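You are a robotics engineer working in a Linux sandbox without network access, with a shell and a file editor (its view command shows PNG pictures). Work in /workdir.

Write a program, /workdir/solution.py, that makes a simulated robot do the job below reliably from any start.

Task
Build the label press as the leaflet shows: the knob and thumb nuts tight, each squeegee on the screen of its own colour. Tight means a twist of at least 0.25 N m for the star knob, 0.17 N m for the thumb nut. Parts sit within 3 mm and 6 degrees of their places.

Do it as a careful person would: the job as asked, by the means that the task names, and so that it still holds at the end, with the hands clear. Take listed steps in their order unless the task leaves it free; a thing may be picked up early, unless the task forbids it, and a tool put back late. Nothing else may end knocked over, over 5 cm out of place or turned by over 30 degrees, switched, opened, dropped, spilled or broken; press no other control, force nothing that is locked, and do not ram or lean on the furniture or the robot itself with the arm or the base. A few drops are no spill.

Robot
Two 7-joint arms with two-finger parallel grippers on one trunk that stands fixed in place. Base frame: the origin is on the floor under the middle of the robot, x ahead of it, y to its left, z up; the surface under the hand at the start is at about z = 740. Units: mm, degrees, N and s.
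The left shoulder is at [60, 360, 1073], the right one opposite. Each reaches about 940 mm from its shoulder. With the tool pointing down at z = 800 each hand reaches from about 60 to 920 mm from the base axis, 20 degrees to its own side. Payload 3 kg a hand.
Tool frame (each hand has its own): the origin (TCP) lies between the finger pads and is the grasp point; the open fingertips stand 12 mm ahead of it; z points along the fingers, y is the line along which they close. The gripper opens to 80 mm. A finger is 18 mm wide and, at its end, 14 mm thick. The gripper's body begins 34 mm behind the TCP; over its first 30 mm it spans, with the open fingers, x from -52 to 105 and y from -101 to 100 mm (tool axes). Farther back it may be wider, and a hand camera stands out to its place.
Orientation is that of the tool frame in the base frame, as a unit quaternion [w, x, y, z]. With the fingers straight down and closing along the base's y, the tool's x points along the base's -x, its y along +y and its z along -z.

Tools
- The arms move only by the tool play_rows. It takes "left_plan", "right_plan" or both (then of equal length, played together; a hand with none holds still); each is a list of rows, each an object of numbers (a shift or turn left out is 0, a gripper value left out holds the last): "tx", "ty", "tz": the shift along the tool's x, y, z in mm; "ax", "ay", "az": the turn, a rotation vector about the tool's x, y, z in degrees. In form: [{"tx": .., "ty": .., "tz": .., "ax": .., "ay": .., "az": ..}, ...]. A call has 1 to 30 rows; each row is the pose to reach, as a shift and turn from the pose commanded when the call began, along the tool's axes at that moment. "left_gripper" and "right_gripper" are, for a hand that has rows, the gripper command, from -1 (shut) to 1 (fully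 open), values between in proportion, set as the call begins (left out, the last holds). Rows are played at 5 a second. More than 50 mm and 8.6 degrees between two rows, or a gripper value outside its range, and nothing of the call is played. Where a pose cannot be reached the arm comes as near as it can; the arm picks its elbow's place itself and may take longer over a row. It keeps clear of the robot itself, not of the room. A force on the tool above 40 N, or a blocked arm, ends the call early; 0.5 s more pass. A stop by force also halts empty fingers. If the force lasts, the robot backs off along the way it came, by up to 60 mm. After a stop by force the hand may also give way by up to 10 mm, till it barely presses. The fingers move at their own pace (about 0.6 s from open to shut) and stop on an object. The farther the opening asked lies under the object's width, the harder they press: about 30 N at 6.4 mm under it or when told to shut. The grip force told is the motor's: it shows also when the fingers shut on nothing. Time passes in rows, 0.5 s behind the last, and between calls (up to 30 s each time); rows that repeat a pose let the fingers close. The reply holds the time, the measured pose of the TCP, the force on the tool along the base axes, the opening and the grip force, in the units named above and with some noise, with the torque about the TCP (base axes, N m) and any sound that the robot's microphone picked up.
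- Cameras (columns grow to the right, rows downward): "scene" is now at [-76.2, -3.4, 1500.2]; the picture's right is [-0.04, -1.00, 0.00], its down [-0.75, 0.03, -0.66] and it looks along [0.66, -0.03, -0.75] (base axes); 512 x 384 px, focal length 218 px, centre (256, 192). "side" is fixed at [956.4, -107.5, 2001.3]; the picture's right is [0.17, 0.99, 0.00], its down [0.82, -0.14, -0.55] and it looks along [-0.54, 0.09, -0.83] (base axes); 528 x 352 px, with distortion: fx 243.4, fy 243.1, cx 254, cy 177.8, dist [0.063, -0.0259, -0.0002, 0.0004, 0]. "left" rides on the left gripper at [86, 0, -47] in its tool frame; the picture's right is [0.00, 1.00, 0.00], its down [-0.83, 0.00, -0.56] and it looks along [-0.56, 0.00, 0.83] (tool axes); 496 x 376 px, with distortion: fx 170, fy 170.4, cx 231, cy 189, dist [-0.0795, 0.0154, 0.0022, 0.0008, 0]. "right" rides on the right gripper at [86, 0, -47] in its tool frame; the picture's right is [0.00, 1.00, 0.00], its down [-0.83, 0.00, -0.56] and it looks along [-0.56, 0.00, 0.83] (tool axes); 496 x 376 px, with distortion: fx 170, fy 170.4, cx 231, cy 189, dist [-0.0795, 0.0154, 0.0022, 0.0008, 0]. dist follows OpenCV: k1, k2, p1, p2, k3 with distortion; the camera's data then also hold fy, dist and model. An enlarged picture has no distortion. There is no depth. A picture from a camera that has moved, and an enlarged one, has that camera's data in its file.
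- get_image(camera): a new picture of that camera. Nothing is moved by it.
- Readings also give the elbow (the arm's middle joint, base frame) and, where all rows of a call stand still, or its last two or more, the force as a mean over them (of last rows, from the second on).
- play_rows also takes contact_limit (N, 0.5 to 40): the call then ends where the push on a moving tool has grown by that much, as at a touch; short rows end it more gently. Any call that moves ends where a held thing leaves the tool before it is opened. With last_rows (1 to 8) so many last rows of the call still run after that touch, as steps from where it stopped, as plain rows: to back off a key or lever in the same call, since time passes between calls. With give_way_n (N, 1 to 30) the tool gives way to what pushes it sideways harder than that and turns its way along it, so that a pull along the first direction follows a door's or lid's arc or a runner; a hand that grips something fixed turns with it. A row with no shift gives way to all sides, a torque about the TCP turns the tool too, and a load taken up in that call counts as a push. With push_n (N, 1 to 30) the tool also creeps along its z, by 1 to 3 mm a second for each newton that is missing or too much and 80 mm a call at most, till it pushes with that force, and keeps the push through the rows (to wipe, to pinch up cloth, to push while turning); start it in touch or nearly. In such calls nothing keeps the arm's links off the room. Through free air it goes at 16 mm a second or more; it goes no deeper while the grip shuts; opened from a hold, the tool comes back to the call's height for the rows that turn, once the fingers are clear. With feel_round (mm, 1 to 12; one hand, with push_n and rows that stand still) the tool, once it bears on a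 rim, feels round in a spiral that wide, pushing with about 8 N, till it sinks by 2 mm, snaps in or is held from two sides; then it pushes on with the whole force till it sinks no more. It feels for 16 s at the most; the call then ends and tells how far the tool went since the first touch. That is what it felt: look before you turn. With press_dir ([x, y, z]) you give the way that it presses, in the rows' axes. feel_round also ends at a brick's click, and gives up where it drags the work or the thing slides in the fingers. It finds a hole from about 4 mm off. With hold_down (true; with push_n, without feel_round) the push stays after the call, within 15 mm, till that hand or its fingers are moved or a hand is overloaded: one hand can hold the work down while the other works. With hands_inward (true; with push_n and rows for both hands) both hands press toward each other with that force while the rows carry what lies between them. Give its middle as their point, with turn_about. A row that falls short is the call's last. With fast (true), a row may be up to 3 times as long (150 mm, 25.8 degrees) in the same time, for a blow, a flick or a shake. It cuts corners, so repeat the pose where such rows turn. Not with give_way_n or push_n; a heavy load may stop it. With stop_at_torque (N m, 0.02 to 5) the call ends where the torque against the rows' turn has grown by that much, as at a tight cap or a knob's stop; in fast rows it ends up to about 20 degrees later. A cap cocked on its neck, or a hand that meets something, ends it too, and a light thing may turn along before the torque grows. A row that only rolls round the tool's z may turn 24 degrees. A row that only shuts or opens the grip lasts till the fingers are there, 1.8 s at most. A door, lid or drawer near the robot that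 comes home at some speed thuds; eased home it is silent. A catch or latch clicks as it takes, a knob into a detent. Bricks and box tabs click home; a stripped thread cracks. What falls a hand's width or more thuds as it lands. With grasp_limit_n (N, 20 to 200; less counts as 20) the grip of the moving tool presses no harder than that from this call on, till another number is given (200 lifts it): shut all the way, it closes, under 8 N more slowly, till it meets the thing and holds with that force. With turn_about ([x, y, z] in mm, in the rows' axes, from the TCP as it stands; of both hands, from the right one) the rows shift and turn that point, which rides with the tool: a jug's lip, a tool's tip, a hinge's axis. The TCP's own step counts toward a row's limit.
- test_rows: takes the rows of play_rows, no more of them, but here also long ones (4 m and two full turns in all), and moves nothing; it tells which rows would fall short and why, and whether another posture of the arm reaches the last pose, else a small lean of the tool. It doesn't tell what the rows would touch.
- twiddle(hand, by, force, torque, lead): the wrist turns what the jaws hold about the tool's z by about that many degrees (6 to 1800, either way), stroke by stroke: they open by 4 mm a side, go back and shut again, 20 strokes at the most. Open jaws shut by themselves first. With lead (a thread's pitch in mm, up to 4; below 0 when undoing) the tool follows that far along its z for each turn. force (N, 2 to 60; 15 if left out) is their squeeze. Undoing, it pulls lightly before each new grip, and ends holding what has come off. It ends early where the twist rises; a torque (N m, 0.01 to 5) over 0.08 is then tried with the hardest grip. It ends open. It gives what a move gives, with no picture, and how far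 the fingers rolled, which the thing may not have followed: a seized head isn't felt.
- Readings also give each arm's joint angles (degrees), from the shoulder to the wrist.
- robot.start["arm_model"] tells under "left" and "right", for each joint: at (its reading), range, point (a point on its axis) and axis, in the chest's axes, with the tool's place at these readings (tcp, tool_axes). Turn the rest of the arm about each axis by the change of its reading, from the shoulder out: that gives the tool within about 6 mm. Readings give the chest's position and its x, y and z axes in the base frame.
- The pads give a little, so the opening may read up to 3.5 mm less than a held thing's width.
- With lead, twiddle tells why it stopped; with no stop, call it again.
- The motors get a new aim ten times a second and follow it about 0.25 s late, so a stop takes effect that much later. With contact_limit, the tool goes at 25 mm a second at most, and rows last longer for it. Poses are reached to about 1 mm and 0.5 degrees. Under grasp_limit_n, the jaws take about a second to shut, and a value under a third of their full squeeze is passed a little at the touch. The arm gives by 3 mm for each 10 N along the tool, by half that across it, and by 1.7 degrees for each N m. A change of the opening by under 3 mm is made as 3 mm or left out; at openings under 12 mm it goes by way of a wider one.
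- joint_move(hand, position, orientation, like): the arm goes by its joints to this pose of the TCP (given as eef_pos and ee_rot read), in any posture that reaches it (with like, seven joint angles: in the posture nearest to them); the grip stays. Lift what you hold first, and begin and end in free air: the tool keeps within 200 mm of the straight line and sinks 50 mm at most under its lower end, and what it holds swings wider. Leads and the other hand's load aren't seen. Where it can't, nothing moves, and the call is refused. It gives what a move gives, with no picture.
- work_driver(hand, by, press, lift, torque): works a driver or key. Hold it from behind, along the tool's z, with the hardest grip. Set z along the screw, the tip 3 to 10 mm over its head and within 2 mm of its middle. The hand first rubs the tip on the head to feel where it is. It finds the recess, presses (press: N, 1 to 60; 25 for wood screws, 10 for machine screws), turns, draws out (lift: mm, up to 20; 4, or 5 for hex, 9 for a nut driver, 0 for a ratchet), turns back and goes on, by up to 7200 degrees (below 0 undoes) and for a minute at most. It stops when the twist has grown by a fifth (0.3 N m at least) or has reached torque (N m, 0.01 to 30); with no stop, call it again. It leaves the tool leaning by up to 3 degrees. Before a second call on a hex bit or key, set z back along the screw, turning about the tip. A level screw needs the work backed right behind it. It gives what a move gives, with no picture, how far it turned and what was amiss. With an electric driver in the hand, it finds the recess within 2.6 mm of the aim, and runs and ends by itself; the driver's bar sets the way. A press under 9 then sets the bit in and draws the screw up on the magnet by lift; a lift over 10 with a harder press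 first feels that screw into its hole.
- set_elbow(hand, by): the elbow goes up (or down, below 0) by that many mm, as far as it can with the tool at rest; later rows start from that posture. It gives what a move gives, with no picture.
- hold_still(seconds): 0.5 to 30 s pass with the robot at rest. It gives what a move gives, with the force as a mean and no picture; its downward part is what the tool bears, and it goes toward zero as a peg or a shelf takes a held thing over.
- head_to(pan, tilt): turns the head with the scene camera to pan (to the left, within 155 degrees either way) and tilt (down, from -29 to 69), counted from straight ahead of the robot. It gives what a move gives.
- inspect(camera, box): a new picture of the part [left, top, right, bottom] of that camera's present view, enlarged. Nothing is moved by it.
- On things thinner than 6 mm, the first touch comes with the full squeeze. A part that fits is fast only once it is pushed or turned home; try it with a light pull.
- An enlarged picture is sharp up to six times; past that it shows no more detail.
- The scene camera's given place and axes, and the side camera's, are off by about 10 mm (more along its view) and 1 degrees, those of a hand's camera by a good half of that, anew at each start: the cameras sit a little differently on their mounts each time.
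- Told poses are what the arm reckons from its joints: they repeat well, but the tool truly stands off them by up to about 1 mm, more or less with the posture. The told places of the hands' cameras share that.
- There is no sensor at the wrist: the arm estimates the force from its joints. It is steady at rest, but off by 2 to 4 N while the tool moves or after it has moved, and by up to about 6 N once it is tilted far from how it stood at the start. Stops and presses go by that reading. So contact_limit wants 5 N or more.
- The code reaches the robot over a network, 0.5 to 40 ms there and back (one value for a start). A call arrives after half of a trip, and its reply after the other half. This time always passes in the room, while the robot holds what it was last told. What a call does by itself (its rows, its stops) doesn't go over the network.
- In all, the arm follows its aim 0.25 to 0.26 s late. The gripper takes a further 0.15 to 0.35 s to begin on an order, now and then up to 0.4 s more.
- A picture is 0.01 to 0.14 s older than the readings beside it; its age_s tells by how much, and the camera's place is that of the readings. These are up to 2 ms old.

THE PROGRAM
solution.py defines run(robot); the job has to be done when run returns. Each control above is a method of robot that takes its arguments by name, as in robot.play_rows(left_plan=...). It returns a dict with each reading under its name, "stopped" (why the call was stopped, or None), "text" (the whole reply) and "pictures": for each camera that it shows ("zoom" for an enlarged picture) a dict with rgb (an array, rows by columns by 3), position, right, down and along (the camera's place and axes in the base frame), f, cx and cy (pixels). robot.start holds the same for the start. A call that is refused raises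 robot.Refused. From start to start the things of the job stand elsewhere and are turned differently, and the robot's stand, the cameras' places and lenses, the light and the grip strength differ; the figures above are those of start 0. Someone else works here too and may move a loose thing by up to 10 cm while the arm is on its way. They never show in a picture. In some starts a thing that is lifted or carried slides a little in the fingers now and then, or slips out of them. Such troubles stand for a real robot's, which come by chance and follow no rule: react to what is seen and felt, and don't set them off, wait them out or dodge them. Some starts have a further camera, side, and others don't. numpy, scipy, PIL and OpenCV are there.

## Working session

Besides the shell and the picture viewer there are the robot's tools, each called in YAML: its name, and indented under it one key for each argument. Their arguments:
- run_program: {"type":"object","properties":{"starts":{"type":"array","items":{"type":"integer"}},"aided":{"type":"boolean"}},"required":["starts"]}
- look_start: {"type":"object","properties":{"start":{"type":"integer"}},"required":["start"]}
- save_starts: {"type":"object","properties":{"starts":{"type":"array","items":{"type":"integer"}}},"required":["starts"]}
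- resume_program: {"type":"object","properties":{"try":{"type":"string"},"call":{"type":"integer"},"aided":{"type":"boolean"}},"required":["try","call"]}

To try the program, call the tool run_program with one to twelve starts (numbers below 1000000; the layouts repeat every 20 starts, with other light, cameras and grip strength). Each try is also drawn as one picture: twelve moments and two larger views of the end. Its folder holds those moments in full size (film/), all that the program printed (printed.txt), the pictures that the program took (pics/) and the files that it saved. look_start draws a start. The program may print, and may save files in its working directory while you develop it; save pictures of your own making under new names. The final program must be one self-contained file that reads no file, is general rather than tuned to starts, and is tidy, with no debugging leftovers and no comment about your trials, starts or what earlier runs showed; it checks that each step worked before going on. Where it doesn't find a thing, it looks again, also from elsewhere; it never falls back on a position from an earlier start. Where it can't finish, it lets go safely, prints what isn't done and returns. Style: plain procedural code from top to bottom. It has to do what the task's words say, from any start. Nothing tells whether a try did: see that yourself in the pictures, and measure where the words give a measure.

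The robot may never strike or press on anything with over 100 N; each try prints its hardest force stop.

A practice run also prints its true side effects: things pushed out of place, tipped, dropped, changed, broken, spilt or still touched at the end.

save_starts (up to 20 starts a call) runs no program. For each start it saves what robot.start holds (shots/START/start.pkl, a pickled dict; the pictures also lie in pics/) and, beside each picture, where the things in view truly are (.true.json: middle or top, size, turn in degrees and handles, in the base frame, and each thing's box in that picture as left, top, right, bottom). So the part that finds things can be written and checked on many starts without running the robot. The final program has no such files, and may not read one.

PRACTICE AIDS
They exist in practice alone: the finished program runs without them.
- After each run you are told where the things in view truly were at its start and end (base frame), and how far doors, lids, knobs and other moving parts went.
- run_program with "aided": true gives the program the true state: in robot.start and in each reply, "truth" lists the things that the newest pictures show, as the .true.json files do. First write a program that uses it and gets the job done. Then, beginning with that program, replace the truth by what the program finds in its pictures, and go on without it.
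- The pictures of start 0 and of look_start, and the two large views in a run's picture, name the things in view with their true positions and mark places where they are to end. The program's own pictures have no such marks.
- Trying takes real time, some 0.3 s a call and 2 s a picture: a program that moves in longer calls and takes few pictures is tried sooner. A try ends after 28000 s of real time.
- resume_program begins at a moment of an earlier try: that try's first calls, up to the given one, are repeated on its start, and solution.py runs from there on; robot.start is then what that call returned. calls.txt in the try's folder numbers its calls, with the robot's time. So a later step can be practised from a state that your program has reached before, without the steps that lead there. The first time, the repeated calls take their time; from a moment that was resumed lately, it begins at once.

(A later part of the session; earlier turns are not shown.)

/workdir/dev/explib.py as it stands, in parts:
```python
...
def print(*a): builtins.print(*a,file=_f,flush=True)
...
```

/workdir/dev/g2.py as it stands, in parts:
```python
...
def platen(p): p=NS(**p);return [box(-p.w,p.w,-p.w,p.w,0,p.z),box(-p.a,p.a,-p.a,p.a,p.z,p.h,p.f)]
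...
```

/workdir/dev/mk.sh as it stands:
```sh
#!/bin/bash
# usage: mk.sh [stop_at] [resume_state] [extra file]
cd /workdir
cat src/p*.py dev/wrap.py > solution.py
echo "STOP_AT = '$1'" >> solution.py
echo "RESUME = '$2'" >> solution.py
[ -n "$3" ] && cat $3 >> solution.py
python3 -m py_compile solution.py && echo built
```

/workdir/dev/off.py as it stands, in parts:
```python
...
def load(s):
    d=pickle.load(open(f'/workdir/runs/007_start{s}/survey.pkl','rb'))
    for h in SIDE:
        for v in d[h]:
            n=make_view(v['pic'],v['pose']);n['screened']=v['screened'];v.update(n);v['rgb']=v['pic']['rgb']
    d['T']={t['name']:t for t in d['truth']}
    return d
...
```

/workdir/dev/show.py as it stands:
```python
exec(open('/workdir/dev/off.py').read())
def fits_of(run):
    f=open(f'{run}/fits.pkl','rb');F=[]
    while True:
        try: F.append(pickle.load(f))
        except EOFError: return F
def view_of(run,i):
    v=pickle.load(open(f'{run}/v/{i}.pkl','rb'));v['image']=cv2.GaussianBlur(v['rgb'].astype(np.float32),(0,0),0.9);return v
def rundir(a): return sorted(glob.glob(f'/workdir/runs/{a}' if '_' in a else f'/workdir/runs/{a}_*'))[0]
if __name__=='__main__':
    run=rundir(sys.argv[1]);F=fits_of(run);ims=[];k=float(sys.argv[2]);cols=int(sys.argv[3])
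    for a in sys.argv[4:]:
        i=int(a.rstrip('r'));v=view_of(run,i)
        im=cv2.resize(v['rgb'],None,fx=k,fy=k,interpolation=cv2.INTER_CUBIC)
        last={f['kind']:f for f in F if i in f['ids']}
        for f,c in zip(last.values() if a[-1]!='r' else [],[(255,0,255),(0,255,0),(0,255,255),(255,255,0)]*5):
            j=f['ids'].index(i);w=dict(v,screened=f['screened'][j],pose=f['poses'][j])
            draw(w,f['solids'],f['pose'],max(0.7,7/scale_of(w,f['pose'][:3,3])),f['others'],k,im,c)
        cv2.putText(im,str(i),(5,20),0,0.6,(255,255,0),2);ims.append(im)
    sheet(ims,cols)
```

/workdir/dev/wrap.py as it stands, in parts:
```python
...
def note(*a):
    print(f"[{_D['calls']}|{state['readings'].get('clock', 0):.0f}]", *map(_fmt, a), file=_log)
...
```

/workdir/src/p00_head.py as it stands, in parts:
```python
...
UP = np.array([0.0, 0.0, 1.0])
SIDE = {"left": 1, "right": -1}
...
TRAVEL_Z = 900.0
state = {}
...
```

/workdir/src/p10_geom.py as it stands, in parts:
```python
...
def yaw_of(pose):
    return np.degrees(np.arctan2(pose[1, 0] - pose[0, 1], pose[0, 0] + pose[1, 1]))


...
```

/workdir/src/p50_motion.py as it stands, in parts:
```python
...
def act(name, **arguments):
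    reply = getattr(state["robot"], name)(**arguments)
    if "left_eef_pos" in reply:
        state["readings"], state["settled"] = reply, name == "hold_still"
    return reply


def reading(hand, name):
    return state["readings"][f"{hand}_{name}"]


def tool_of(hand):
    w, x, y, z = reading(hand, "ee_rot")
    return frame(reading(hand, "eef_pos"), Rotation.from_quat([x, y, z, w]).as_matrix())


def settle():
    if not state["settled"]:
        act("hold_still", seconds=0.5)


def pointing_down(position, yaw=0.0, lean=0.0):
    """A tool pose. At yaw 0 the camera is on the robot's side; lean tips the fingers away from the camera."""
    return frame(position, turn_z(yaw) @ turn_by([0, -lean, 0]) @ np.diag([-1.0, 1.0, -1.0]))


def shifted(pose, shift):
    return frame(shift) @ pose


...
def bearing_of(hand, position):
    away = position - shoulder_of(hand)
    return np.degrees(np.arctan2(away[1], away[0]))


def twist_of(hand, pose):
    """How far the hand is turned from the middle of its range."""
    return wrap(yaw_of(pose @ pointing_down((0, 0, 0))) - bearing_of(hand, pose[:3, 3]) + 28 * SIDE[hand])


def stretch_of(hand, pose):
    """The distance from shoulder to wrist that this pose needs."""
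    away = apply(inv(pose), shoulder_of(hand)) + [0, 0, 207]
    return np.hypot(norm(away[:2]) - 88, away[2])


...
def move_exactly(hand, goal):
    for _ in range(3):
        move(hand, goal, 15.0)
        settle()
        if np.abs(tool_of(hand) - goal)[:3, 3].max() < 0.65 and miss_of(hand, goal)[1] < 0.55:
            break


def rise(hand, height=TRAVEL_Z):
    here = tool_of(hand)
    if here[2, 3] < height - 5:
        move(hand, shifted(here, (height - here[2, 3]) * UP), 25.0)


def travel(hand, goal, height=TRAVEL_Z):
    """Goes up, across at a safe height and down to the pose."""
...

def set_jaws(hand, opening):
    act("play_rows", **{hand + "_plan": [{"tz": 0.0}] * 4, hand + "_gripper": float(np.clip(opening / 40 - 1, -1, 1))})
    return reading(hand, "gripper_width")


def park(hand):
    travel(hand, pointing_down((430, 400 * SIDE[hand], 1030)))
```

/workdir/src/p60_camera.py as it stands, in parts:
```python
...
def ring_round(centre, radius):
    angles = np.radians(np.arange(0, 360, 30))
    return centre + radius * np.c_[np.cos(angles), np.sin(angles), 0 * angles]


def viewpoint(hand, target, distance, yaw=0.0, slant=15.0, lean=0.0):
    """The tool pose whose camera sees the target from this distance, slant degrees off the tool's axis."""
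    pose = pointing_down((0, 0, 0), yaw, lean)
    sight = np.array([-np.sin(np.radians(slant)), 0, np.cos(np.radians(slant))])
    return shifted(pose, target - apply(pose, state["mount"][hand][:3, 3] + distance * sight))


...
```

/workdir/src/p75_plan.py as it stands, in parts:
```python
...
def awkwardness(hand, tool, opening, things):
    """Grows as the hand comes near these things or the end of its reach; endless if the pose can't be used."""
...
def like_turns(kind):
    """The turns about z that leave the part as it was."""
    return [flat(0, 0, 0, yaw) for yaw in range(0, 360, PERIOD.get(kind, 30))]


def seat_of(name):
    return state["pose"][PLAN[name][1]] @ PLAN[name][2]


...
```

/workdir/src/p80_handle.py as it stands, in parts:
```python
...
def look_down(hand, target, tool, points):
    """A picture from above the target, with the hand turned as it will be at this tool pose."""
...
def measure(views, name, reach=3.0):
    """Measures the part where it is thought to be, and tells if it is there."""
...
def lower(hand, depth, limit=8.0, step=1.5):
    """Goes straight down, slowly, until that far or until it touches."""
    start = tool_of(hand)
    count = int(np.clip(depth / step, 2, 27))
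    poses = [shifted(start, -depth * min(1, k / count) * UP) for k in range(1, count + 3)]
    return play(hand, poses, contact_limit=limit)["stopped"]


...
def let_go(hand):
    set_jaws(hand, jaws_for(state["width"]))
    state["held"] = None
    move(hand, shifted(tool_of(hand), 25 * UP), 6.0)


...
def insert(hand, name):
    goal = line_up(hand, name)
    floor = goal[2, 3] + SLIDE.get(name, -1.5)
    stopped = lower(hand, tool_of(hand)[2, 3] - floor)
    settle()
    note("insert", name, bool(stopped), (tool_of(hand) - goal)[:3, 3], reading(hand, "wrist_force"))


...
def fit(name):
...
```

```bash
cd /workdir && cut -c1-220 runs/013_start0/log.txt | grep -v "stopped play"
```

```text
[308|583] == state red screen
[313|592]    fit screen [1] sup 0.83 d <0.26 0.05 -0.15 | -0.00 0.00 -0.20> at [706.04 305.75 748.17] -83.90
[317|595]    fit screen [2] sup 0.73 d <-0.10 -0.40 -0.11 | -0.03 0.01 0.29> at [705.63 305.81 748.06] -83.60
[317|595]    fit screen [1, 2] sup 0.78 d <0.03 0.24 0.12 | 0.01 0.01 -0.15> at [705.87 305.81 748.18] -83.80
[328|608]    fit screen [3] sup 0.76 d <-0.24 -0.22 -0.03 | 0.01 -0.12 -0.04> at [705.58 305.98 748.27] -83.70
[328|608]    fit screen [3] sup 0.77 d <-0.22 0.02 0.16 | 0.01 -0.09 0.03> at [705.35 305.95 748.16] -83.70
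[333|615]    fit hub [4] sup 0.95 d <-1.61 -0.28 -0.61 | -0.01 0.01 -0.51> at [585.73 -14.53 792.5 ] -86.30
[337|618]    fit hub [4, 5] sup 0.96 d <-0.05 0.12 -0.65 | -0.00 -0.00 -0.02> at [585.84 -14.48 791.85] -86.30
[337|618]    fit screen [5] sup 0.63 d <-0.51 -0.22 0.40 | -0.02 -0.21 -0.23> at [ 592.56 -110.57  828.2 ] 3.90
[337|618] slide red screen <-0.51 -0.22 0.40 | -0.02 -0.21 -0.23> 0.63
[341|626] insert red screen False [ 0.74 -0.65  0.28] [-2.1  0.3  3.2]
[346|631]    fit screen [6] sup 0.81 d <0.12 -0.25 -0.06 | -0.23 0.31 0.04> at [ 592.13 -110.51  799.88] 3.70
[346|631] check red screen <0.12 -0.25 -0.06 | -0.23 0.31 0.04> 0.81
[346|631] == state yellow screen
[350|638]    fit screen [7] sup 0.90 d <0.34 -0.41 -0.41 | 0.01 0.00 -0.13> at [528.05 404.84 748.11] -83.80
[354|642]    fit screen [8] sup 0.83 d <-0.22 -0.16 0.18 | -0.07 0.01 0.11> at [527.86 405.04 748.29] -83.70
[354|642]    fit screen [7, 8] sup 0.85 d <0.09 -0.01 -0.07 | -0.05 0.01 0.03> at [527.86 404.95 748.22] -83.70
[365|654]    fit screen [9] sup 0.72 d <-0.19 0.30 0.16 | 0.01 -0.03 0.01> at [527.7  404.64 748.07] -83.70
[365|654]    fit screen [9] sup 0.72 d <-0.22 0.01 0.15 | 0.03 -0.08 0.01> at [527.46 404.61 747.97] -83.70
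[371|664]    fit hub [10] sup 0.95 d <0.03 -0.32 0.01 | 0.00 -0.00 -0.02> at [585.52 -14.53 791.86] -86.40
[375|667]    fit hub [10, 11] sup 0.93 d <0.04 0.01 0.14 | 0.00 -0.01 0.00> at [585.53 -14.56 792.  ] -86.30
[375|667]    fit screen [11] sup 0.79 d <-0.39 0.03 0.24 | 0.07 -0.05 0.01> at [682.1   -9.11 827.23] 93.80
[375|667] slide yellow screen <-0.39 0.03 0.24 | 0.07 -0.05 0.01> 0.79
[379|674] insert yellow screen False [ 0.13 -0.39 -0.05] [-2.3  1.1  3.5]
[384|681]    fit screen [12] sup 0.83 d <-0.14 -0.11 -0.24 | -0.74 -0.18 -0.11> at [681.46  -8.57 799.68] 93.50
[384|681] check yellow screen <-0.14 -0.11 -0.24 | -0.74 -0.18 -0.11> 0.83
[384|681] == state black screen
[389|689]    fit screen [13] sup 0.77 d <0.36 -0.30 0.01 | -0.01 -0.00 -0.20> at [692.89 422.94 748.33] -83.80
[393|692]    fit screen [14] sup 0.70 d <-0.09 -0.10 0.02 | -0.01 -0.01 0.09> at [692.78 423.02 748.35] -83.70
[393|692]    fit screen [13, 14] sup 0.73 d <0.02 0.05 0.00 | -0.01 -0.01 -0.02> at [692.83 423.   748.36] -83.70
[400|701]    fit screen [15] sup 0.75 d <-0.03 -0.91 0.06 | 0.01 -0.13 -0.31> at [692.71 423.74 748.3 ] -83.40
[400|701]    fit screen [15] sup 0.75 d <-0.17 0.01 0.13 | -0.01 -0.08 0.02> at [692.53 423.72 748.22] -83.40
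[405|708]    fit hub [16] sup 0.92 d <0.84 0.26 0.01 | 0.00 0.00 0.03> at [585.85 -15.38 792.01] -86.30
[409|711]    fit hub [16, 17] sup 0.93 d <0.00 -0.02 0.09 | -0.00 0.00 -0.01> at [585.83 -15.39 792.1 ] -86.30
[409|711]    fit screen [17] sup 0.81 d <-0.74 0.01 0.28 | 0.10 -0.12 -0.09> at [489.31 -21.51 827.9 ] -86.30
[409|711] slide black screen <-0.74 0.01 0.28 | 0.10 -0.12 -0.09> 0.81
[413|719] insert black screen False [-0.06 -0.34  0.13] [0.  0.3 2.7]
[418|725]    fit screen [18] sup 0.77 d <0.20 -0.57 -0.52 | -0.11 0.00 -0.24> at [489.47 -21.75 799.65] -86.60
[418|725] check black screen <0.20 -0.57 -0.52 | -0.11 0.00 -0.24> 0.77
[418|725] == state blue screen
[422|730]    fit screen [19] sup 0.87 d <0.56 -0.58 -0.37 | -0.00 0.00 -0.07> at [540.84 287.38 748.11] -83.80
[426|733]    fit screen [20] sup 0.71 d <-0.12 -0.04 0.30 | -0.06 0.01 0.13> at [540.8  287.49 748.41] -83.70
[426|733]    fit screen [19, 20] sup 0.78 d <0.04 0.01 -0.04 | -0.04 0.01 -0.05> at [540.81 287.45 748.37] -83.80
[433|742]    fit screen [21] sup 0.77 d <-0.24 -0.34 0.37 | 0.01 -0.05 -0.01> at [540.53 287.69 748.03] -83.60
[433|742]    fit screen [21] sup 0.74 d <-0.26 -0.00 0.19 | 0.01 -0.10 0.00> at [540.25 287.67 747.89] -83.60
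[439|754]    fit hub [22] sup 0.96 d <-0.10 -0.47 -0.11 | -0.00 -0.01 0.00> at [585.35 -15.31 791.99] -86.30
[443|757]    fit hub [22, 23] sup 0.96 d <-0.01 0.03 0.10 | 0.00 -0.00 0.00> at [585.38 -15.31 792.1 ] -86.30
[443|757]    fit screen [23] sup 0.67 d <-0.33 -0.23 0.16 | -0.06 0.01 -0.18> at [578.88  80.93 827.53] -175.90
[443|757] slide blue screen <-0.33 -0.23 0.16 | -0.06 0.01 -0.18> 0.67
[447|765] insert blue screen False [ 0.48 -0.05  0.03] [-1.7  1.4  3.7]
[452|770]    fit screen [24] sup 0.75 d <-0.83 -0.06 -0.42 | -0.05 0.30 -0.23> at [580.06  80.62 799.56] -176.60
[452|770] check blue screen <-0.83 -0.06 -0.42 | -0.05 0.30 -0.23> 0.75
[453|774] == state red nut
[457|779]    fit nut [25] sup 0.82 d <1.88 0.57 0.03 | 0.00 0.00 -0.00> at [ 473.57 -225.46  749.23] 0.00
[461|783]    fit nut [26] sup 0.85 d <-0.08 0.92 -0.19 | -0.00 0.00 0.00> at [ 473.49 -224.54  749.04] 0.00
[461|783]    fit nut [25, 26] sup 0.77 d <-0.03 -0.93 0.58 | 0.00 0.00 0.00> at [ 473.46 -225.47  749.62] 0.00
[468|791]    fit nut [27] sup 0.76 d <-0.27 -0.66 -0.32 | 0.01 0.02 0.16> at [ 474.17 -225.58  749.73] -0.20
[468|791]    fit nut [27] sup 0.83 d <-0.41 0.05 0.13 | 0.10 0.75 -0.02> at [ 474.24 -225.41  749.6 ] -0.10
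[473|798]    fit hub [28] sup 0.90 d <0.19 0.31 0.38 | 0.00 0.00 0.45> at [585.7  -15.47 792.48] -85.90
[477|801]    fit hub [28, 29] sup 0.89 d <-0.02 -0.21 0.81 | 0.01 -0.01 0.02> at [585.5  -15.46 793.29] -85.90
[477|801]    fit nut [29] sup 0.79 d <-0.80 -0.01 0.51 | 0.09 -0.61 -0.02> at [590.49 -78.18 828.09] 33.90
[477|801] slide red nut <-0.80 -0.01 0.51 | 0.09 -0.61 -0.02> 0.79
[481|807] insert red nut True [ 0.22 -0.11  6.06] [-0.2 -0.7 -0.1]
[482|871] twiddle ['fingers rolled: 1100.0', 'strokes: 7'] [589.6 -79.6 834.3] [ 0.12  0.01 -0.01]
[483|933] twiddle ['fingers rolled: 900.0', 'strokes: 6'] [589.2 -79.2 833.3] [ 0.05 -0.1  -0.02]
[484|981]   stopped twiddle the twist at the wrist rose to the torque asked for
[484|981] twiddle ['fingers rolled: 451.0', 'strokes: 5', 'stopped: the twist at the wrist rose to the torque asked for'] [589.7 -79.5 833.1] [ 0.12 -0.1  -0.06]
[489|986]    fit nut [30] sup 0.72 d <-0.68 -0.49 -0.72 | 1.64 0.85 -0.00> at [589.48 -79.81 810.65] 4.10
[489|986] check red nut <-0.68 -0.49 -0.72 | 1.64 0.85 -0.00> 0.72
[489|986] == state yellow nut
[493|991]    fit nut [31] sup 0.85 d <1.29 1.11 -0.09 | 0.00 -0.00 0.00> at [ 479.28 -294.82  749.14] 0.00
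[497|994]    fit nut [32] sup 0.79 d <-0.17 0.12 0.00 | -0.00 0.00 -0.00> at [ 479.11 -294.7   749.15] 0.00
[497|994]    fit nut [31, 32] sup 0.80 d <-0.00 -0.04 0.03 | 0.00 -0.00 0.00> at [ 479.1  -294.74  749.18] 0.00
[504|1002]    fit nut [33] sup 0.82 d <-0.16 -0.58 -0.10 | 0.00 0.02 -0.00> at [ 479.53 -295.17  749.28] 0.00
[504|1002]    fit nut [33] sup 0.80 d <-0.43 -0.01 0.21 | -0.01 0.50 0.00> at [ 479.77 -295.03  749.07] 0.00
[509|1008]    fit hub [34] sup 0.88 d <1.72 -0.80 -0.10 | -0.00 -0.00 -0.26> at [584.82 -17.24 793.19] -86.10
[513|1012]    fit hub [34, 35] sup 0.82 d <-0.04 -0.02 -0.14 | -0.00 -0.00 0.02> at [584.8  -17.2  793.05] -86.10
[513|1012]    fit nut [35] sup 0.80 d <-1.72 0.04 1.04 | 0.04 -1.24 -0.01> at [651.12 -12.5  827.44] -26.20
[513|1012] slide yellow nut <-1.72 0.04 1.04 | 0.04 -1.24 -0.01> 0.80
[517|1017] insert yellow nut True [0.23 0.33 6.67] [-1.   1.  -0.5]
[518|1080] twiddle ['fingers rolled: 1000.0', 'strokes: 7'] [649.4 -12.1 832.9] [-0.02 -0.02 -0.02]
[519|1141] twiddle ['fingers rolled: 900.0', 'strokes: 6'] [649.  -12.2 830.5] [ 0.25 -0.11 -0.1 ]
[520|1184]   stopped twiddle the twist at the wrist rose to the torque asked for
[520|1184] twiddle ['fingers rolled: 260.0', 'strokes: 5', 'stopped: the twist at the wrist rose to the torque asked for'] [649.1 -12.2 830.5] [ 0.1  -0.15 -0.15]
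[525|1189]    fit nut [36] sup 0.84 d <-0.30 -0.01 0.80 | 1.22 0.80 -0.00> at [648.69 -13.12 811.8 ] 93.90
[525|1189] check yellow nut <-0.30 -0.01 0.80 | 1.22 0.80 -0.00> 0.84
[525|1189] == state black nut
[529|1194]    fit nut [37] sup 0.79 d <0.08 1.03 0.03 | 0.00 0.00 -0.00> at [ 490.98 -434.55  749.21] -0.00
[533|1198]    fit nut [38] sup 0.76 d <0.21 0.33 0.03 | -0.00 0.00 -0.00> at [ 491.2  -434.22  749.24] -0.00
[533|1198]    fit nut [37, 38] sup 0.81 d <-0.30 -0.27 0.29 | 0.00 0.01 0.00> at [ 490.9  -434.49  749.53] -0.00
[542|1207]    fit nut [39] sup 0.73 d <-0.09 0.07 0.07 | 0.00 0.02 -0.02> at [ 490.94 -434.39  749.46] 0.00
[542|1207]    fit nut [39] sup 0.74 d <-0.69 0.02 0.39 | 0.03 0.41 -0.01> at [ 491.41 -434.11  749.08] 0.00
[547|1214]    fit hub [40] sup 0.87 d <-0.67 0.84 0.07 | 0.00 -0.00 -0.08> at [585.59 -16.48 793.12] -86.20
[551|1217]    fit hub [40, 41] sup 0.85 d <-0.29 -0.11 0.14 | 0.01 0.00 -0.10> at [585.46 -16.2  793.26] -86.30
[551|1217]    fit nut [41] sup 0.79 d <-2.29 -0.00 1.41 | 0.05 -1.08 -0.00> at [525.65 -20.14 828.09] -26.10
[551|1217] slide black nut <-2.29 -0.00 1.41 | 0.05 -1.08 -0.00> 0.79
[555|1222] insert black nut True [-0.4   0.35  6.17] [ 0.8 -0.6 -1.2]
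[556|1286] twiddle ['fingers rolled: 1000.0', 'strokes: 7'] [521.3 -18.6 835.5] [ 0.06 -0.02 -0.01]
[557|1348] twiddle ['fingers rolled: 900.0', 'strokes: 6'] [521.  -19.2 834.5] [ 0.06 -0.02 -0.04]
[558|1430]   stopped twiddle the twist at the wrist rose to the torque asked for
[558|1430] twiddle ['fingers rolled: 657.0', 'strokes: 9', 'stopped: the twist at the wrist rose to the torque asked for'] [521.3 -19.6 833.5] [-0.03 -0.18 -0.12]
[563|1434]    fit nut [42] sup 0.79 d <-0.92 0.53 0.69 | -0.03 0.35 -0.00> at [522.07 -19.37 811.99] -86.30
[563|1434] check black nut <-0.92 0.53 0.69 | -0.03 0.35 -0.00> 0.79
[563|1434] == state blue nut
[567|1442]    fit nut [43] sup 0.82 d <0.46 0.52 0.01 | 0.00 0.00 -0.00> at [ 484.86 -364.9   749.26] 0.00
[571|1445]    fit nut [44] sup 0.80 d <0.15 0.37 0.01 | -0.00 0.00 -0.00> at [ 485.01 -364.53  749.27] 0.00
[571|1445]    fit nut [43, 44] sup 0.76 d <-0.25 -0.29 0.28 | 0.00 0.00 0.00> at [ 484.76 -364.82  749.54] 0.00
[578|1453]    fit nut [45] sup 0.74 d <-0.28 -1.23 -0.29 | 0.01 0.01 0.37> at [ 485.58 -365.89  749.74] -0.40
[578|1453]    fit nut [45] sup 0.82 d <-1.32 0.08 0.75 | 0.07 -0.18 0.01> at [ 486.74 -365.16  748.98] -0.40
[583|1460]    fit hub [46] sup 0.92 d <0.55 1.20 -0.06 | 0.00 0.00 -0.02> at [586.69 -16.67 793.2 ] -86.30
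[587|1464]    fit hub [46, 47] sup 0.92 d <0.02 -0.08 -0.09 | 0.01 0.00 0.04> at [586.61 -16.69 793.11] -86.30
[587|1464]    fit nut [47] sup 0.81 d <-2.58 -0.00 1.62 | 0.14 -1.36 0.12> at [581.47  51.75 826.86] 63.30
[587|1464] slide blue nut <-2.58 -0.00 1.62 | 0.14 -1.36 0.12> 0.81
[591|1469] insert blue nut True [-0.11  0.31  6.51] [-3.3 -1.1  1.4]
[592|1532] twiddle ['fingers rolled: 1080.0', 'strokes: 7'] [581.7  48.3 834.3] [ 0.05  0.06 -0.01]
[593|1595] twiddle ['fingers rolled: 900.0', 'strokes: 6'] [581.6  48.9 832.7] [ 0.09  0.05 -0.08]
[594|1656] twiddle ['fingers rolled: 420.0', 'strokes: 7'] [580.8  48.1 833.1] [0.15 0.01 0.01]
[595|1684]   stopped twiddle the twist at the wrist rose to the torque asked for
[595|1684] twiddle ['fingers rolled: 155.0', 'strokes: 4', 'stopped: the twist at the wrist rose to the torque asked for'] [582.   48.3 833.6] [ 0.03  0.15 -0.08]
[600|1689]    fit nut [48] sup 0.80 d <0.73 -0.26 0.60 | 0.35 -0.36 -0.00> at [581.71  47.41 811.63] -176.30
[600|1689] check blue nut <0.73 -0.26 0.60 | 0.35 -0.36 -0.00> 0.80
[601|1693] == state red squeegee
[605|1698]    fit squeegee [49] sup 1.00 d <0.34 0.23 -0.22 | -0.00 0.00 -0.05> at [753.6  214.95 749.72] 6.20
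[609|1702]    fit squeegee [50] sup 0.99 d <-0.52 -0.03 -0.23 | 0.01 0.00 0.07> at [753.08 214.86 749.49] 6.30
[609|1702]    fit squeegee [49, 50] sup 0.97 d <0.52 0.06 -0.37 | 0.00 -0.00 -0.10> at [753.59 214.98 749.13] 6.20
[616|1710]    fit squeegee [51] sup 0.94 d <0.10 -0.58 0.25 | -0.01 0.01 0.51> at [753.66 214.74 749.28] 5.70
[616|1710]    fit squeegee [51] sup 0.93 d <-0.16 -0.01 0.01 | -0.08 0.19 -0.01> at [753.7  214.79 749.27] 5.70
[620|1715] end; cpu 11.11 pics 51
```

```bash
cd /workdir
tail -8 runs/013_start0/calls.txt; cd dev; cat > t6.py <<'E'
exec(open('/workdir/dev/pf.py').read())
R=rundir('013');v=view_of(R,51);state.update(v['state'])
name='red squeegee';hand='left'
print(v['tool'][:3,3],yaw_of(v['tool']@pointing_down((0,0,0))),twist_of(hand,v['tool']))
state['in hand']=inv(v['tool'])@state['pose'].pop(name)
for t in like_turns('squeegee'):
    g=seat_of(name)@t@inv(state['in hand']);print(g[:3,3],yaw_of(g@pointing_down((0,0,0))),twist_of(hand,g),stretch_of(hand,g),awkwardness(hand,g,64,state['pose']))
    e=seat_of(name)[:3,3]
    for slant in (6,15,25,35,45):
        pose = viewpoint(hand, e, (TRAVEL_Z + 47 - e[2]) / np.cos(np.radians(slant)), yaw_of(g@pointing_down((0,0,0))), slant);pose[2,3]=900
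        print('   ',slant,pose[:3,3].round(),twist_of(hand,pose).round(),stretch_of(hand,pose).round())
E
python3 t6.py
```

```text
613 1707.0 s hold_still
614 1708.7 s play_rows
615 1709.7 s hold_still
616 1709.7 s inspect
617 1711.3 s play_rows
618 1712.6 s play_rows
619 1714.7 s play_rows
620 1715.4 s play_rows
[753.5 214.9 782.8] 6.073737896788887 45.89117659738898
[ 597.06366094 -178.33928395  850.00768062] 3.5850331008088454 76.65299625928719 672.1398961587224 0.1749011399454501
    6 [ 665. -167.  900.] 73.0 716.0
    15 [ 644. -169.  900.] 74.0 701.0
    25 [ 618. -170.  900.] 75.0 683.0
    35 [ 588. -172.  900.] 77.0 662.0
    45 [ 549. -175.  900.] 79.0 637.0
[ 597.2576537  -178.20338185  850.00745452] -176.41525958954944 -103.36487541360066 672.7899995520714 0.23988861293672212
    6 [ 529. -189.  900.] -99.0 635.0
    15 [ 550. -188.  900.] -100.0 648.0
    25 [ 576. -186.  900.] -102.0 664.0
    35 [ 607. -184.  900.] -104.0 684.0
    45 [ 646. -182.  900.] -106.0 711.0
```

View /workdir/runs/013_start0/film.png

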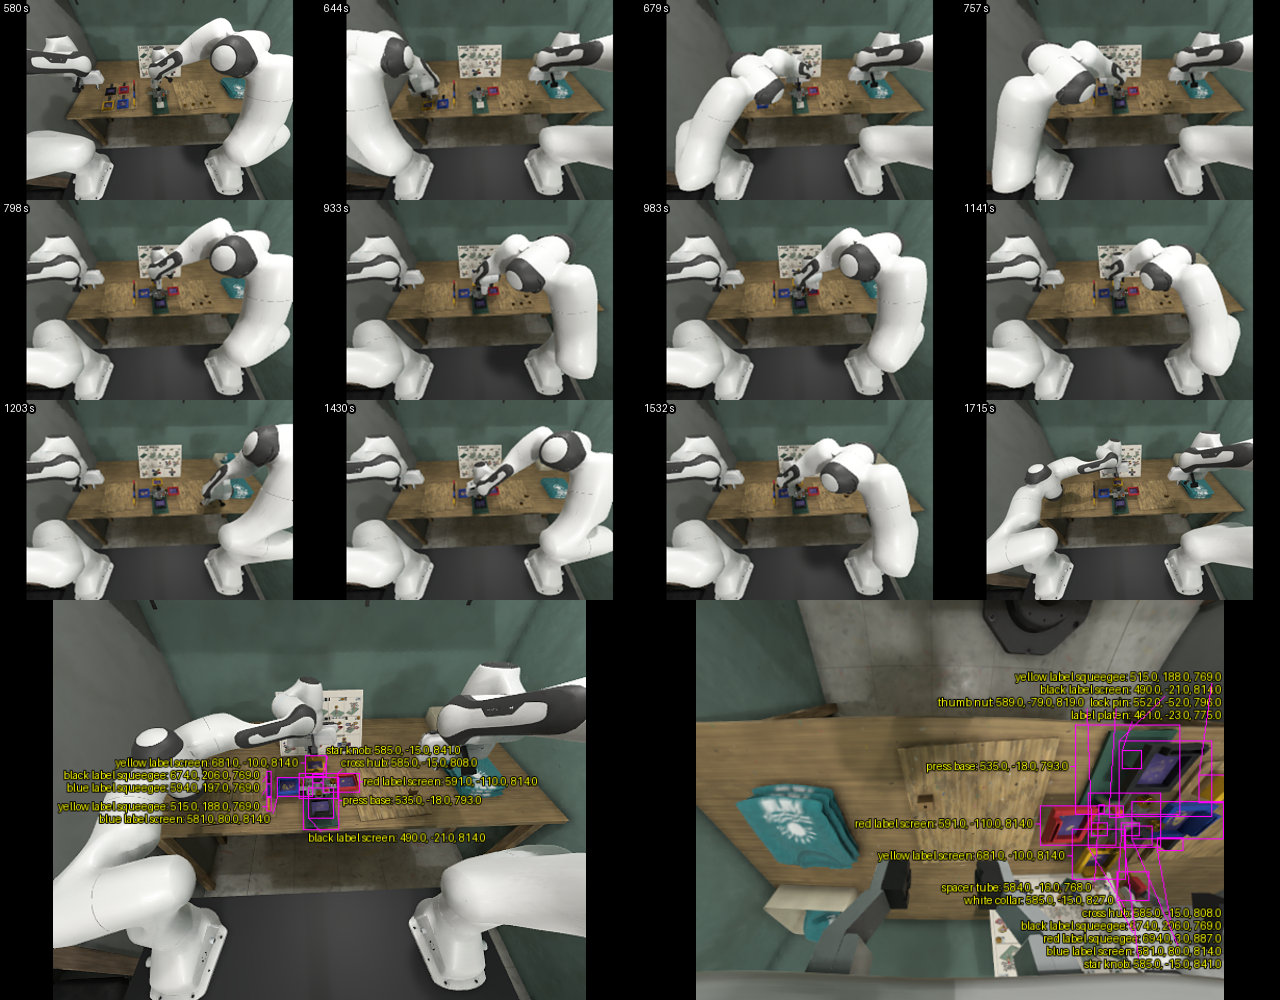

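```bash
cd /workdir && cat > /tmp/x.py <<'E'
def build():
    def show(t):
        for h in SIDE: note(t, h, tool_of(h)[:3,3], reading(h, "joint angles"), reading(h, "elbow"))
    show("start")
    note(state["robot"].start["text"][-600:])
    for h in SIDE:
        r = act("set_elbow", hand=h, by=300); note(r["text"][-300:].replace("\n", " | "))
    show("up")
    travel("left", pointing_down((618, -170, 900), 3.6)); show("there")
    r = act("set_elbow", hand="left", by=300); show("up")
    r = act("set_elbow", hand="left", by=300); show("up")
    note(r["text"][-300:].replace("\n", " | "))
E
dev/mk.sh "" /workdir/runs/013_start0/state_601.pkl /tmp/x.py; head -3 runs/013_start0/calls.txt
```

```text
built
1 1.7 s play_rows
2 2.7 s play_rows
3 4.2 s hold_still
```

resume_program:
  try: "013_start0"
  call: 620

```text
start 0: the program ran to its end; ended at 1719 s after 4 calls; force stops 0; side effects: press squeegee red is still touched; picture: runs/014_start0/film.png
truly, at the start (base frame, mm): press base middle [660.0, -7.0, 793.0], turned -72.0 degrees; label platen middle [737.0, -408.0, 771.0], turned -85.0 degrees; spacer tube middle [648.0, -425.0, 764.0], turned -85.0 degrees; brass ring middle [544.0, -213.0, 754.0], turned -85.0 degrees; white collar middle [550.0, -283.0, 753.0], turned -85.0 degrees; cross hub middle [677.0, -267.0, 764.0], turned -85.0 degrees; lock pin middle [568.0, -432.0, 774.0], turned -85.0 degrees; black label screen middle [693.0, 423.0, 762.0], turned -84.0 degrees; black label squeegee middle [674.0, 206.0, 769.0], turned 6.0 degrees; red label screen middle [706.0, 306.0, 762.0], turned -84.0 degrees; red label squeegee middle [753.0, 215.0, 769.0], turned 6.0 degrees; yellow label screen middle [528.0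, 405.0, 762.0], turned -84.0 degrees; yellow label squeegee middle [515.0, 188.0, 769.0], turned 6.0 degrees; blue label screen middle [541.0, 288.0, 762.0], turned -84.0 degrees; blue label squeegee middle [594.0, 197.0, 769.0], turned 6.0 degrees; star knob middle [552.0, -358.0, 759.0], turned -85.0 degrees
truly, at the end (base frame, mm): press base middle [535.0, -18.0, 793.0], turned -86.0 degrees; label platen middle [461.0, -23.0, 775.0], turned 4.0 degrees; spacer tube middle [584.0, -16.0, 768.0], turned -50.0 degrees; white collar middle [585.0, -15.0, 827.0], turned -86.0 degrees; cross hub middle [585.0, -15.0, 808.0], turned -87.0 degrees; lock pin middle [552.0, -52.0, 796.0], turned -49.0 degrees; black label screen middle [490.0, -21.0, 814.0], turned -87.0 degrees; black label squeegee middle [674.0, 206.0, 769.0], turned 6.0 degrees; red label screen middle [591.0, -110.0, 814.0], turned 3.0 degrees; red label squeegee middle [693.0, 3.0, 886.0], turned 5.0 degrees; yellow label screen middle [681.0, -10.0, 814.0], turned 93.0 degrees; yellow label squeegee middle [515.0, 188.0, 769.0], turned 6.0 degrees; blue label screen middle [581.0, 80.0, 814.0], turned -177.0 degrees; blue label squeegee middle [594.0, 197.0, 769.0], turned 6.0 degrees; star knob middle [585.0, -15.0, 841.0], turned -69.0 degrees; thumb nut middle [589.0, -79.0, 819.0], turned -61.0 degrees
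Not done: the left hand did not get to where it was sent (None)
```

```bash
cd /workdir; cut -c1-420 runs/014_start0/log.txt
```

```text
[601|1715] start left [694.7   3.1 900.3] [163.9 -87.3 -88.5  75.8 -87.8  92.3  65.2] [ 386.  368. 1090.]
[601|1715] start right [ 429.9 -399.8 1030.4] [ 10.5 -29.6 -16.5 153.3  -9.7  55.6   1.6] [ -20.9 -398.9 1387.1]
[601|1715]  far as the arm can: row 1 (row 1: joint 1 at its end (1 is at the shoulder); short by 22.0 mm and 0.0 degrees)
right_eef_pos: [429.9, -399.8, 1030.4]
right_ee_rot: [0.0, 0.0, 1.0, 0.0]
right_wrist_force: [-0.1, 1.0, -0.8]
right_torque: [-0.17, 0.03, -0.12]
right_gripper_width: 33.9
right_finger_force: 0.1
right_joint angles: [10.5, -29.6, -16.5, 153.3, -9.7, 55.6, 1.6]
right_elbow: [-20.9, -398.9, 1387.1]
left joints allow a turn about the tool's z of: [270.0, -50.0]
chest position: [0.0, 0.1, 1073.0]
chest axes: [[1.0, 0.0, 0.0], [0.0, 1.0, 0.0], [0.0, 0.0, 1.0]]
head pan, tilt: [-2.2, 48.9]
[602|1716] -0.18, -0.06, -0.14] | right_gripper_width: 33.9 | right_finger_force: 0.1 | right_joint angles: [10.5, -29.6, -16.5, 153.3, -9.7, 55.6, 1.6] | right_elbow: [-20.9, -398.9, 1387.1] | chest position: [0.0, 0.1, 1073.0] | chest axes: [[1.0, 0.0, 0.0], [0.0, 1.0, 0.0], [0.0, 0.0, 1.0]] | head pan, tilt: [-2.2, 48.9]
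[603|1717] : 0.0 | right_joint angles: [10.5, -29.6, -16.5, 153.3, -9.7, 55.6, 1.6] | right_elbow: [-20.9, -398.9, 1387.1] | right hand out of reach, approached as far as the arm can: row 1 | chest position: [0.0, 0.1, 1073.0] | chest axes: [[1.0, 0.0, 0.0], [0.0, 1.0, 0.0], [0.0, 0.0, 1.0]] | head pan, tilt: [-2.2, 48.9]
[603|1717] up left [694.8   3.4 900.2] [163.8 -85.5 -90.5  75.9 -85.6  90.7  65.1] [ 385.9  369.  1097. ]
[603|1717] up right [ 429.9 -399.8 1030.4] [ 10.5 -29.6 -16.5 153.3  -9.7  55.6   1.6] [ -20.9 -398.9 1387.1]
[605|1718] end; cpu 0.03 pics 0
```

```bash
cd /workdir
for r in 009_start0 013_start0; do ls -l --time-style=+%T runs/$r/state_*.pkl runs/$r/log.txt runs/$r/solution.py runs/$r/film.png | awk '{print $6,$7}' | sort; done; nproc; ps aux --sort=-%cpu | head -5; python3 - <<'E'
import re,collections
for r in ('009_start0','013_start0'):
    T=collections.Counter();N=collections.Counter();p=0
    for l in open(f'/workdir/runs/{r}/calls.txt'):
        a=l.split();t=float(a[1]);T[a[3]]+=t-p;N[a[3]]+=1;p=t
    print(r,{k:(N[k],round(v)) for k,v in T.items()})
E
```

```text
00:00:00 runs/009_start0/film.png
14:13:35 runs/009_start0/solution.py
14:15:44 runs/009_start0/state_69.pkl
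14:16:41 runs/009_start0/state_104.pkl
14:17:31 runs/009_start0/state_137.pkl
14:18:17 runs/009_start0/state_172.pkl
14:19:10 runs/009_start0/state_205.pkl
14:20:00 runs/009_start0/state_238.pkl
14:20:43 runs/009_start0/state_271.pkl
14:26:09 runs/009_start0/log.txt
14:26:09 runs/009_start0/state_308.pkl
00:00:00 runs/013_start0/film.png
14:47:27 runs/013_start0/solution.py
14:47:29 runs/013_start0/state_308.pkl
14:48:19 runs/013_start0/state_346.pkl
14:49:11 runs/013_start0/state_384.pkl
14:49:53 runs/013_start0/state_418.pkl
14:50:41 runs/013_start0/state_453.pkl
14:58:05 runs/013_start0/state_489.pkl
15:05:57 runs/013_start0/state_525.pkl
15:14:11 runs/013_start0/state_563.pkl
15:23:11 runs/013_start0/state_601.pkl
15:23:35 runs/013_start0/log.txt
2
USER       PID %CPU %MEM    VSZ   RSS TTY      STAT START   TIME COMMAND
root         1  0.2  0.3  65112 13072 ?        S<Ll 13:09   0:28 /process_api --firecracker-init --addr 0.0.0.0:2024 --max-ws-buffer-size 32768 --block-local-connections --log-vsock-port 5002 --control-vsock-port 5001 --listen-vsock-port 2024 --tcp-readiness-only --auth-required
root      2468  0.2  0.0      0     0 ?        I    15:23   0:06 [kdamond.0]
root      2654  0.0  0.0      0     0 ?        I    16:11   0:00 [kworker/0:0-virtio_vsock]
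009_start0 {'play_rows': (153, 315), 'hold_still': (92, 98), 'inspect': (60, 0), 'twiddle': (3, 170)}
013_start0 {'play_rows': (311, 592), 'hold_still': (182, 189), 'inspect': (111, 0), 'twiddle': (16, 934)}
```

```bash
cd /workdir && python3 - <<'E'
p='src/p50_motion.py';s=open(p).read()
s=s.replace('''def set_jaws(''','''def swing(hand, pose):
    """Goes to a high pose by the joints, into the posture with the elbow straight up."""
    side, bearing = SIDE[hand], bearing_of(hand, pose[:3, 3])
    like = [-side * bearing, 10, 0, 120, 0, 50, side * twist_of(hand, pose) - 28]
    x, y, z, w = Rotation.from_matrix(pose[:3, :3]).as_quat()
    act("joint_move", hand=hand, position=pose[:3, 3].tolist(), orientation=[w, x, y, z], like=[float(a) for a in like])


def set_jaws(''')
open(p,'w').write(s)
E
cat > /tmp/x.py <<'E'
def build():
    def show(t, h): note(t, h, tool_of(h)[:3,3], reading(h, "joint angles"), reading(h, "elbow"))
    v = _pk.load(open("/workdir/runs/013_start0/v/51.pkl", "rb"))
    f = open("/workdir/runs/013_start0/fits.pkl", "rb"); F = []
    while True:
        try: F.append(_pk.load(f))
        except EOFError: break
    name = "red squeegee"; hand = "left"
    state["pose"] = v["state"]["pose"]; del state["pose"][name]
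    state.update({"in hand": inv(v["tool"]) @ F[-2]["pose"], "as seen": inv(v["tool"]) @ F[-1]["pose"], "held": name, "width": 14})
    travel(hand, pointing_down((620, 250, 1000))); show("high", hand)
    swing(hand, pointing_down((620, 250, 1000))); show("swung", hand)
    insert(hand, name); let_go(hand); state["pose"][name] = seat_of(name); state["fitted"].append(name); rise(hand)
    for name in ("yellow squeegee", "black squeegee", "blue squeegee"):
        fit(name); show("after", hand)
    park(hand); show("park", hand)
    hand = "right"
    set_jaws(hand, 34)
    for name, z, yaw, w in (("red nut", 828, 0, 34), ("yellow nut", 828, 90, 34), ("black nut", 828, 90, 34), ("blue nut", 828, 0, 34), ("knob", 848, 30, 50)):
        p = state["pose"][name][:3, 3]
        set_jaws(hand, w)
        above = look_down(hand, p, pointing_down(p, yaw), ring_round(p, 40))
        measure([above], name)
        p = state["pose"][name][:3, 3]
        g = pointing_down((p[0], p[1], z), yaw + 4)
        travel(hand, shifted(g, 25 * UP)); move_exactly(hand, shifted(g, 25 * UP)); lower(hand, 25, step=3); settle()
        def step(a):
            act("play_rows", right_plan=[{"az": a}] * 2)
            return (round(float(yaw_of(tool_of(hand) @ pointing_down((0, 0, 0)))), 1), reading(hand, "torque")[2])
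        note(name, "open", [step(1.0) for _ in range(4)])
        note("width", set_jaws(hand, 0), reading(hand, "finger_force"), reading(hand, "torque"))
        out = []
        for k in range(24):
            out.append(step(0.5 if k < 6 else 2.0))
            if abs(out[-1][1]) > 0.9: break
        note(name, "shut", out)
        set_jaws(hand, w); note("opened", reading(hand, "torque")); rise(hand)
E
dev/mk.sh "" /workdir/runs/013_start0/state_601.pkl /tmp/x.py
```

```text
built
```

resume_program:
  try: "013_start0"
  call: 620
  aided: true

```text
start 0: the program ran to its end; ended at 2081 s after 332 calls; force stops 0; side effects: none; picture: runs/015_start0/film.png
truly, at the start (base frame, mm): press base middle [660.0, -7.0, 793.0], turned -72.0 degrees; label platen middle [737.0, -408.0, 771.0], turned -85.0 degrees; spacer tube middle [648.0, -425.0, 764.0], turned -85.0 degrees; brass ring middle [544.0, -213.0, 754.0], turned -85.0 degrees; white collar middle [550.0, -283.0, 753.0], turned -85.0 degrees; cross hub middle [677.0, -267.0, 764.0], turned -85.0 degrees; lock pin middle [568.0, -432.0, 774.0], turned -85.0 degrees; black label screen middle [693.0, 423.0, 762.0], turned -84.0 degrees; black label squeegee middle [674.0, 206.0, 769.0], turned 6.0 degrees; red label screen middle [706.0, 306.0, 762.0], turned -84.0 degrees; red label squeegee middle [753.0, 215.0, 769.0], turned 6.0 degrees; yellow label screen middle [528.0, 405.0, 762.0], turned -84.0 degrees; yellow label squeegee middle [515.0, 188.0, 769.0], turned 6.0 degrees; blue label screen middle [541.0, 288.0, 762.0], turned -84.0 degrees; blue label squeegee middle [594.0, 197.0, 769.0], turned 6.0 degrees; star knob middle [552.0, -358.0, 759.0], turned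 -85.0 degrees
truly, at the end (base frame, mm): press base middle [535.0, -18.0, 793.0], turned -86.0 degrees; white collar middle [585.0, -16.0, 827.0], turned -87.0 degrees; cross hub middle [585.0, -16.0, 808.0], turned -88.0 degrees; lock pin middle [551.0, -52.0, 796.0], turned -50.0 degrees; black label screen middle [490.0, -19.0, 814.0], turned -88.0 degrees; black label squeegee middle [423.0, -22.0, 835.0], turned -88.0 degrees; red label screen middle [589.0, -111.0, 814.0], turned 2.0 degrees; red label squeegee middle [592.0, -177.0, 835.0], turned 2.0 degrees; yellow label screen middle [681.0, -12.0, 814.0], turned 92.0 degrees; yellow label squeegee middle [747.0, -10.0, 835.0], turned -88.0 degrees; blue label screen middle [582.0, 80.0, 814.0], turned -178.0 degrees; blue label squeegee middle [580.0, 145.0, 835.0], turned 3.0 degrees; star knob middle [585.0, -15.0, 841.0], turned -81.0 degrees; thumb nut middle [588.0, -79.0, 819.0], turned -67.0 degrees; thumb nut middle [649.0, -13.0, 819.0], turned -124.0 degrees; thumb nut middle [583.0, 48.0, 819.0], turned -36.0 degrees
```

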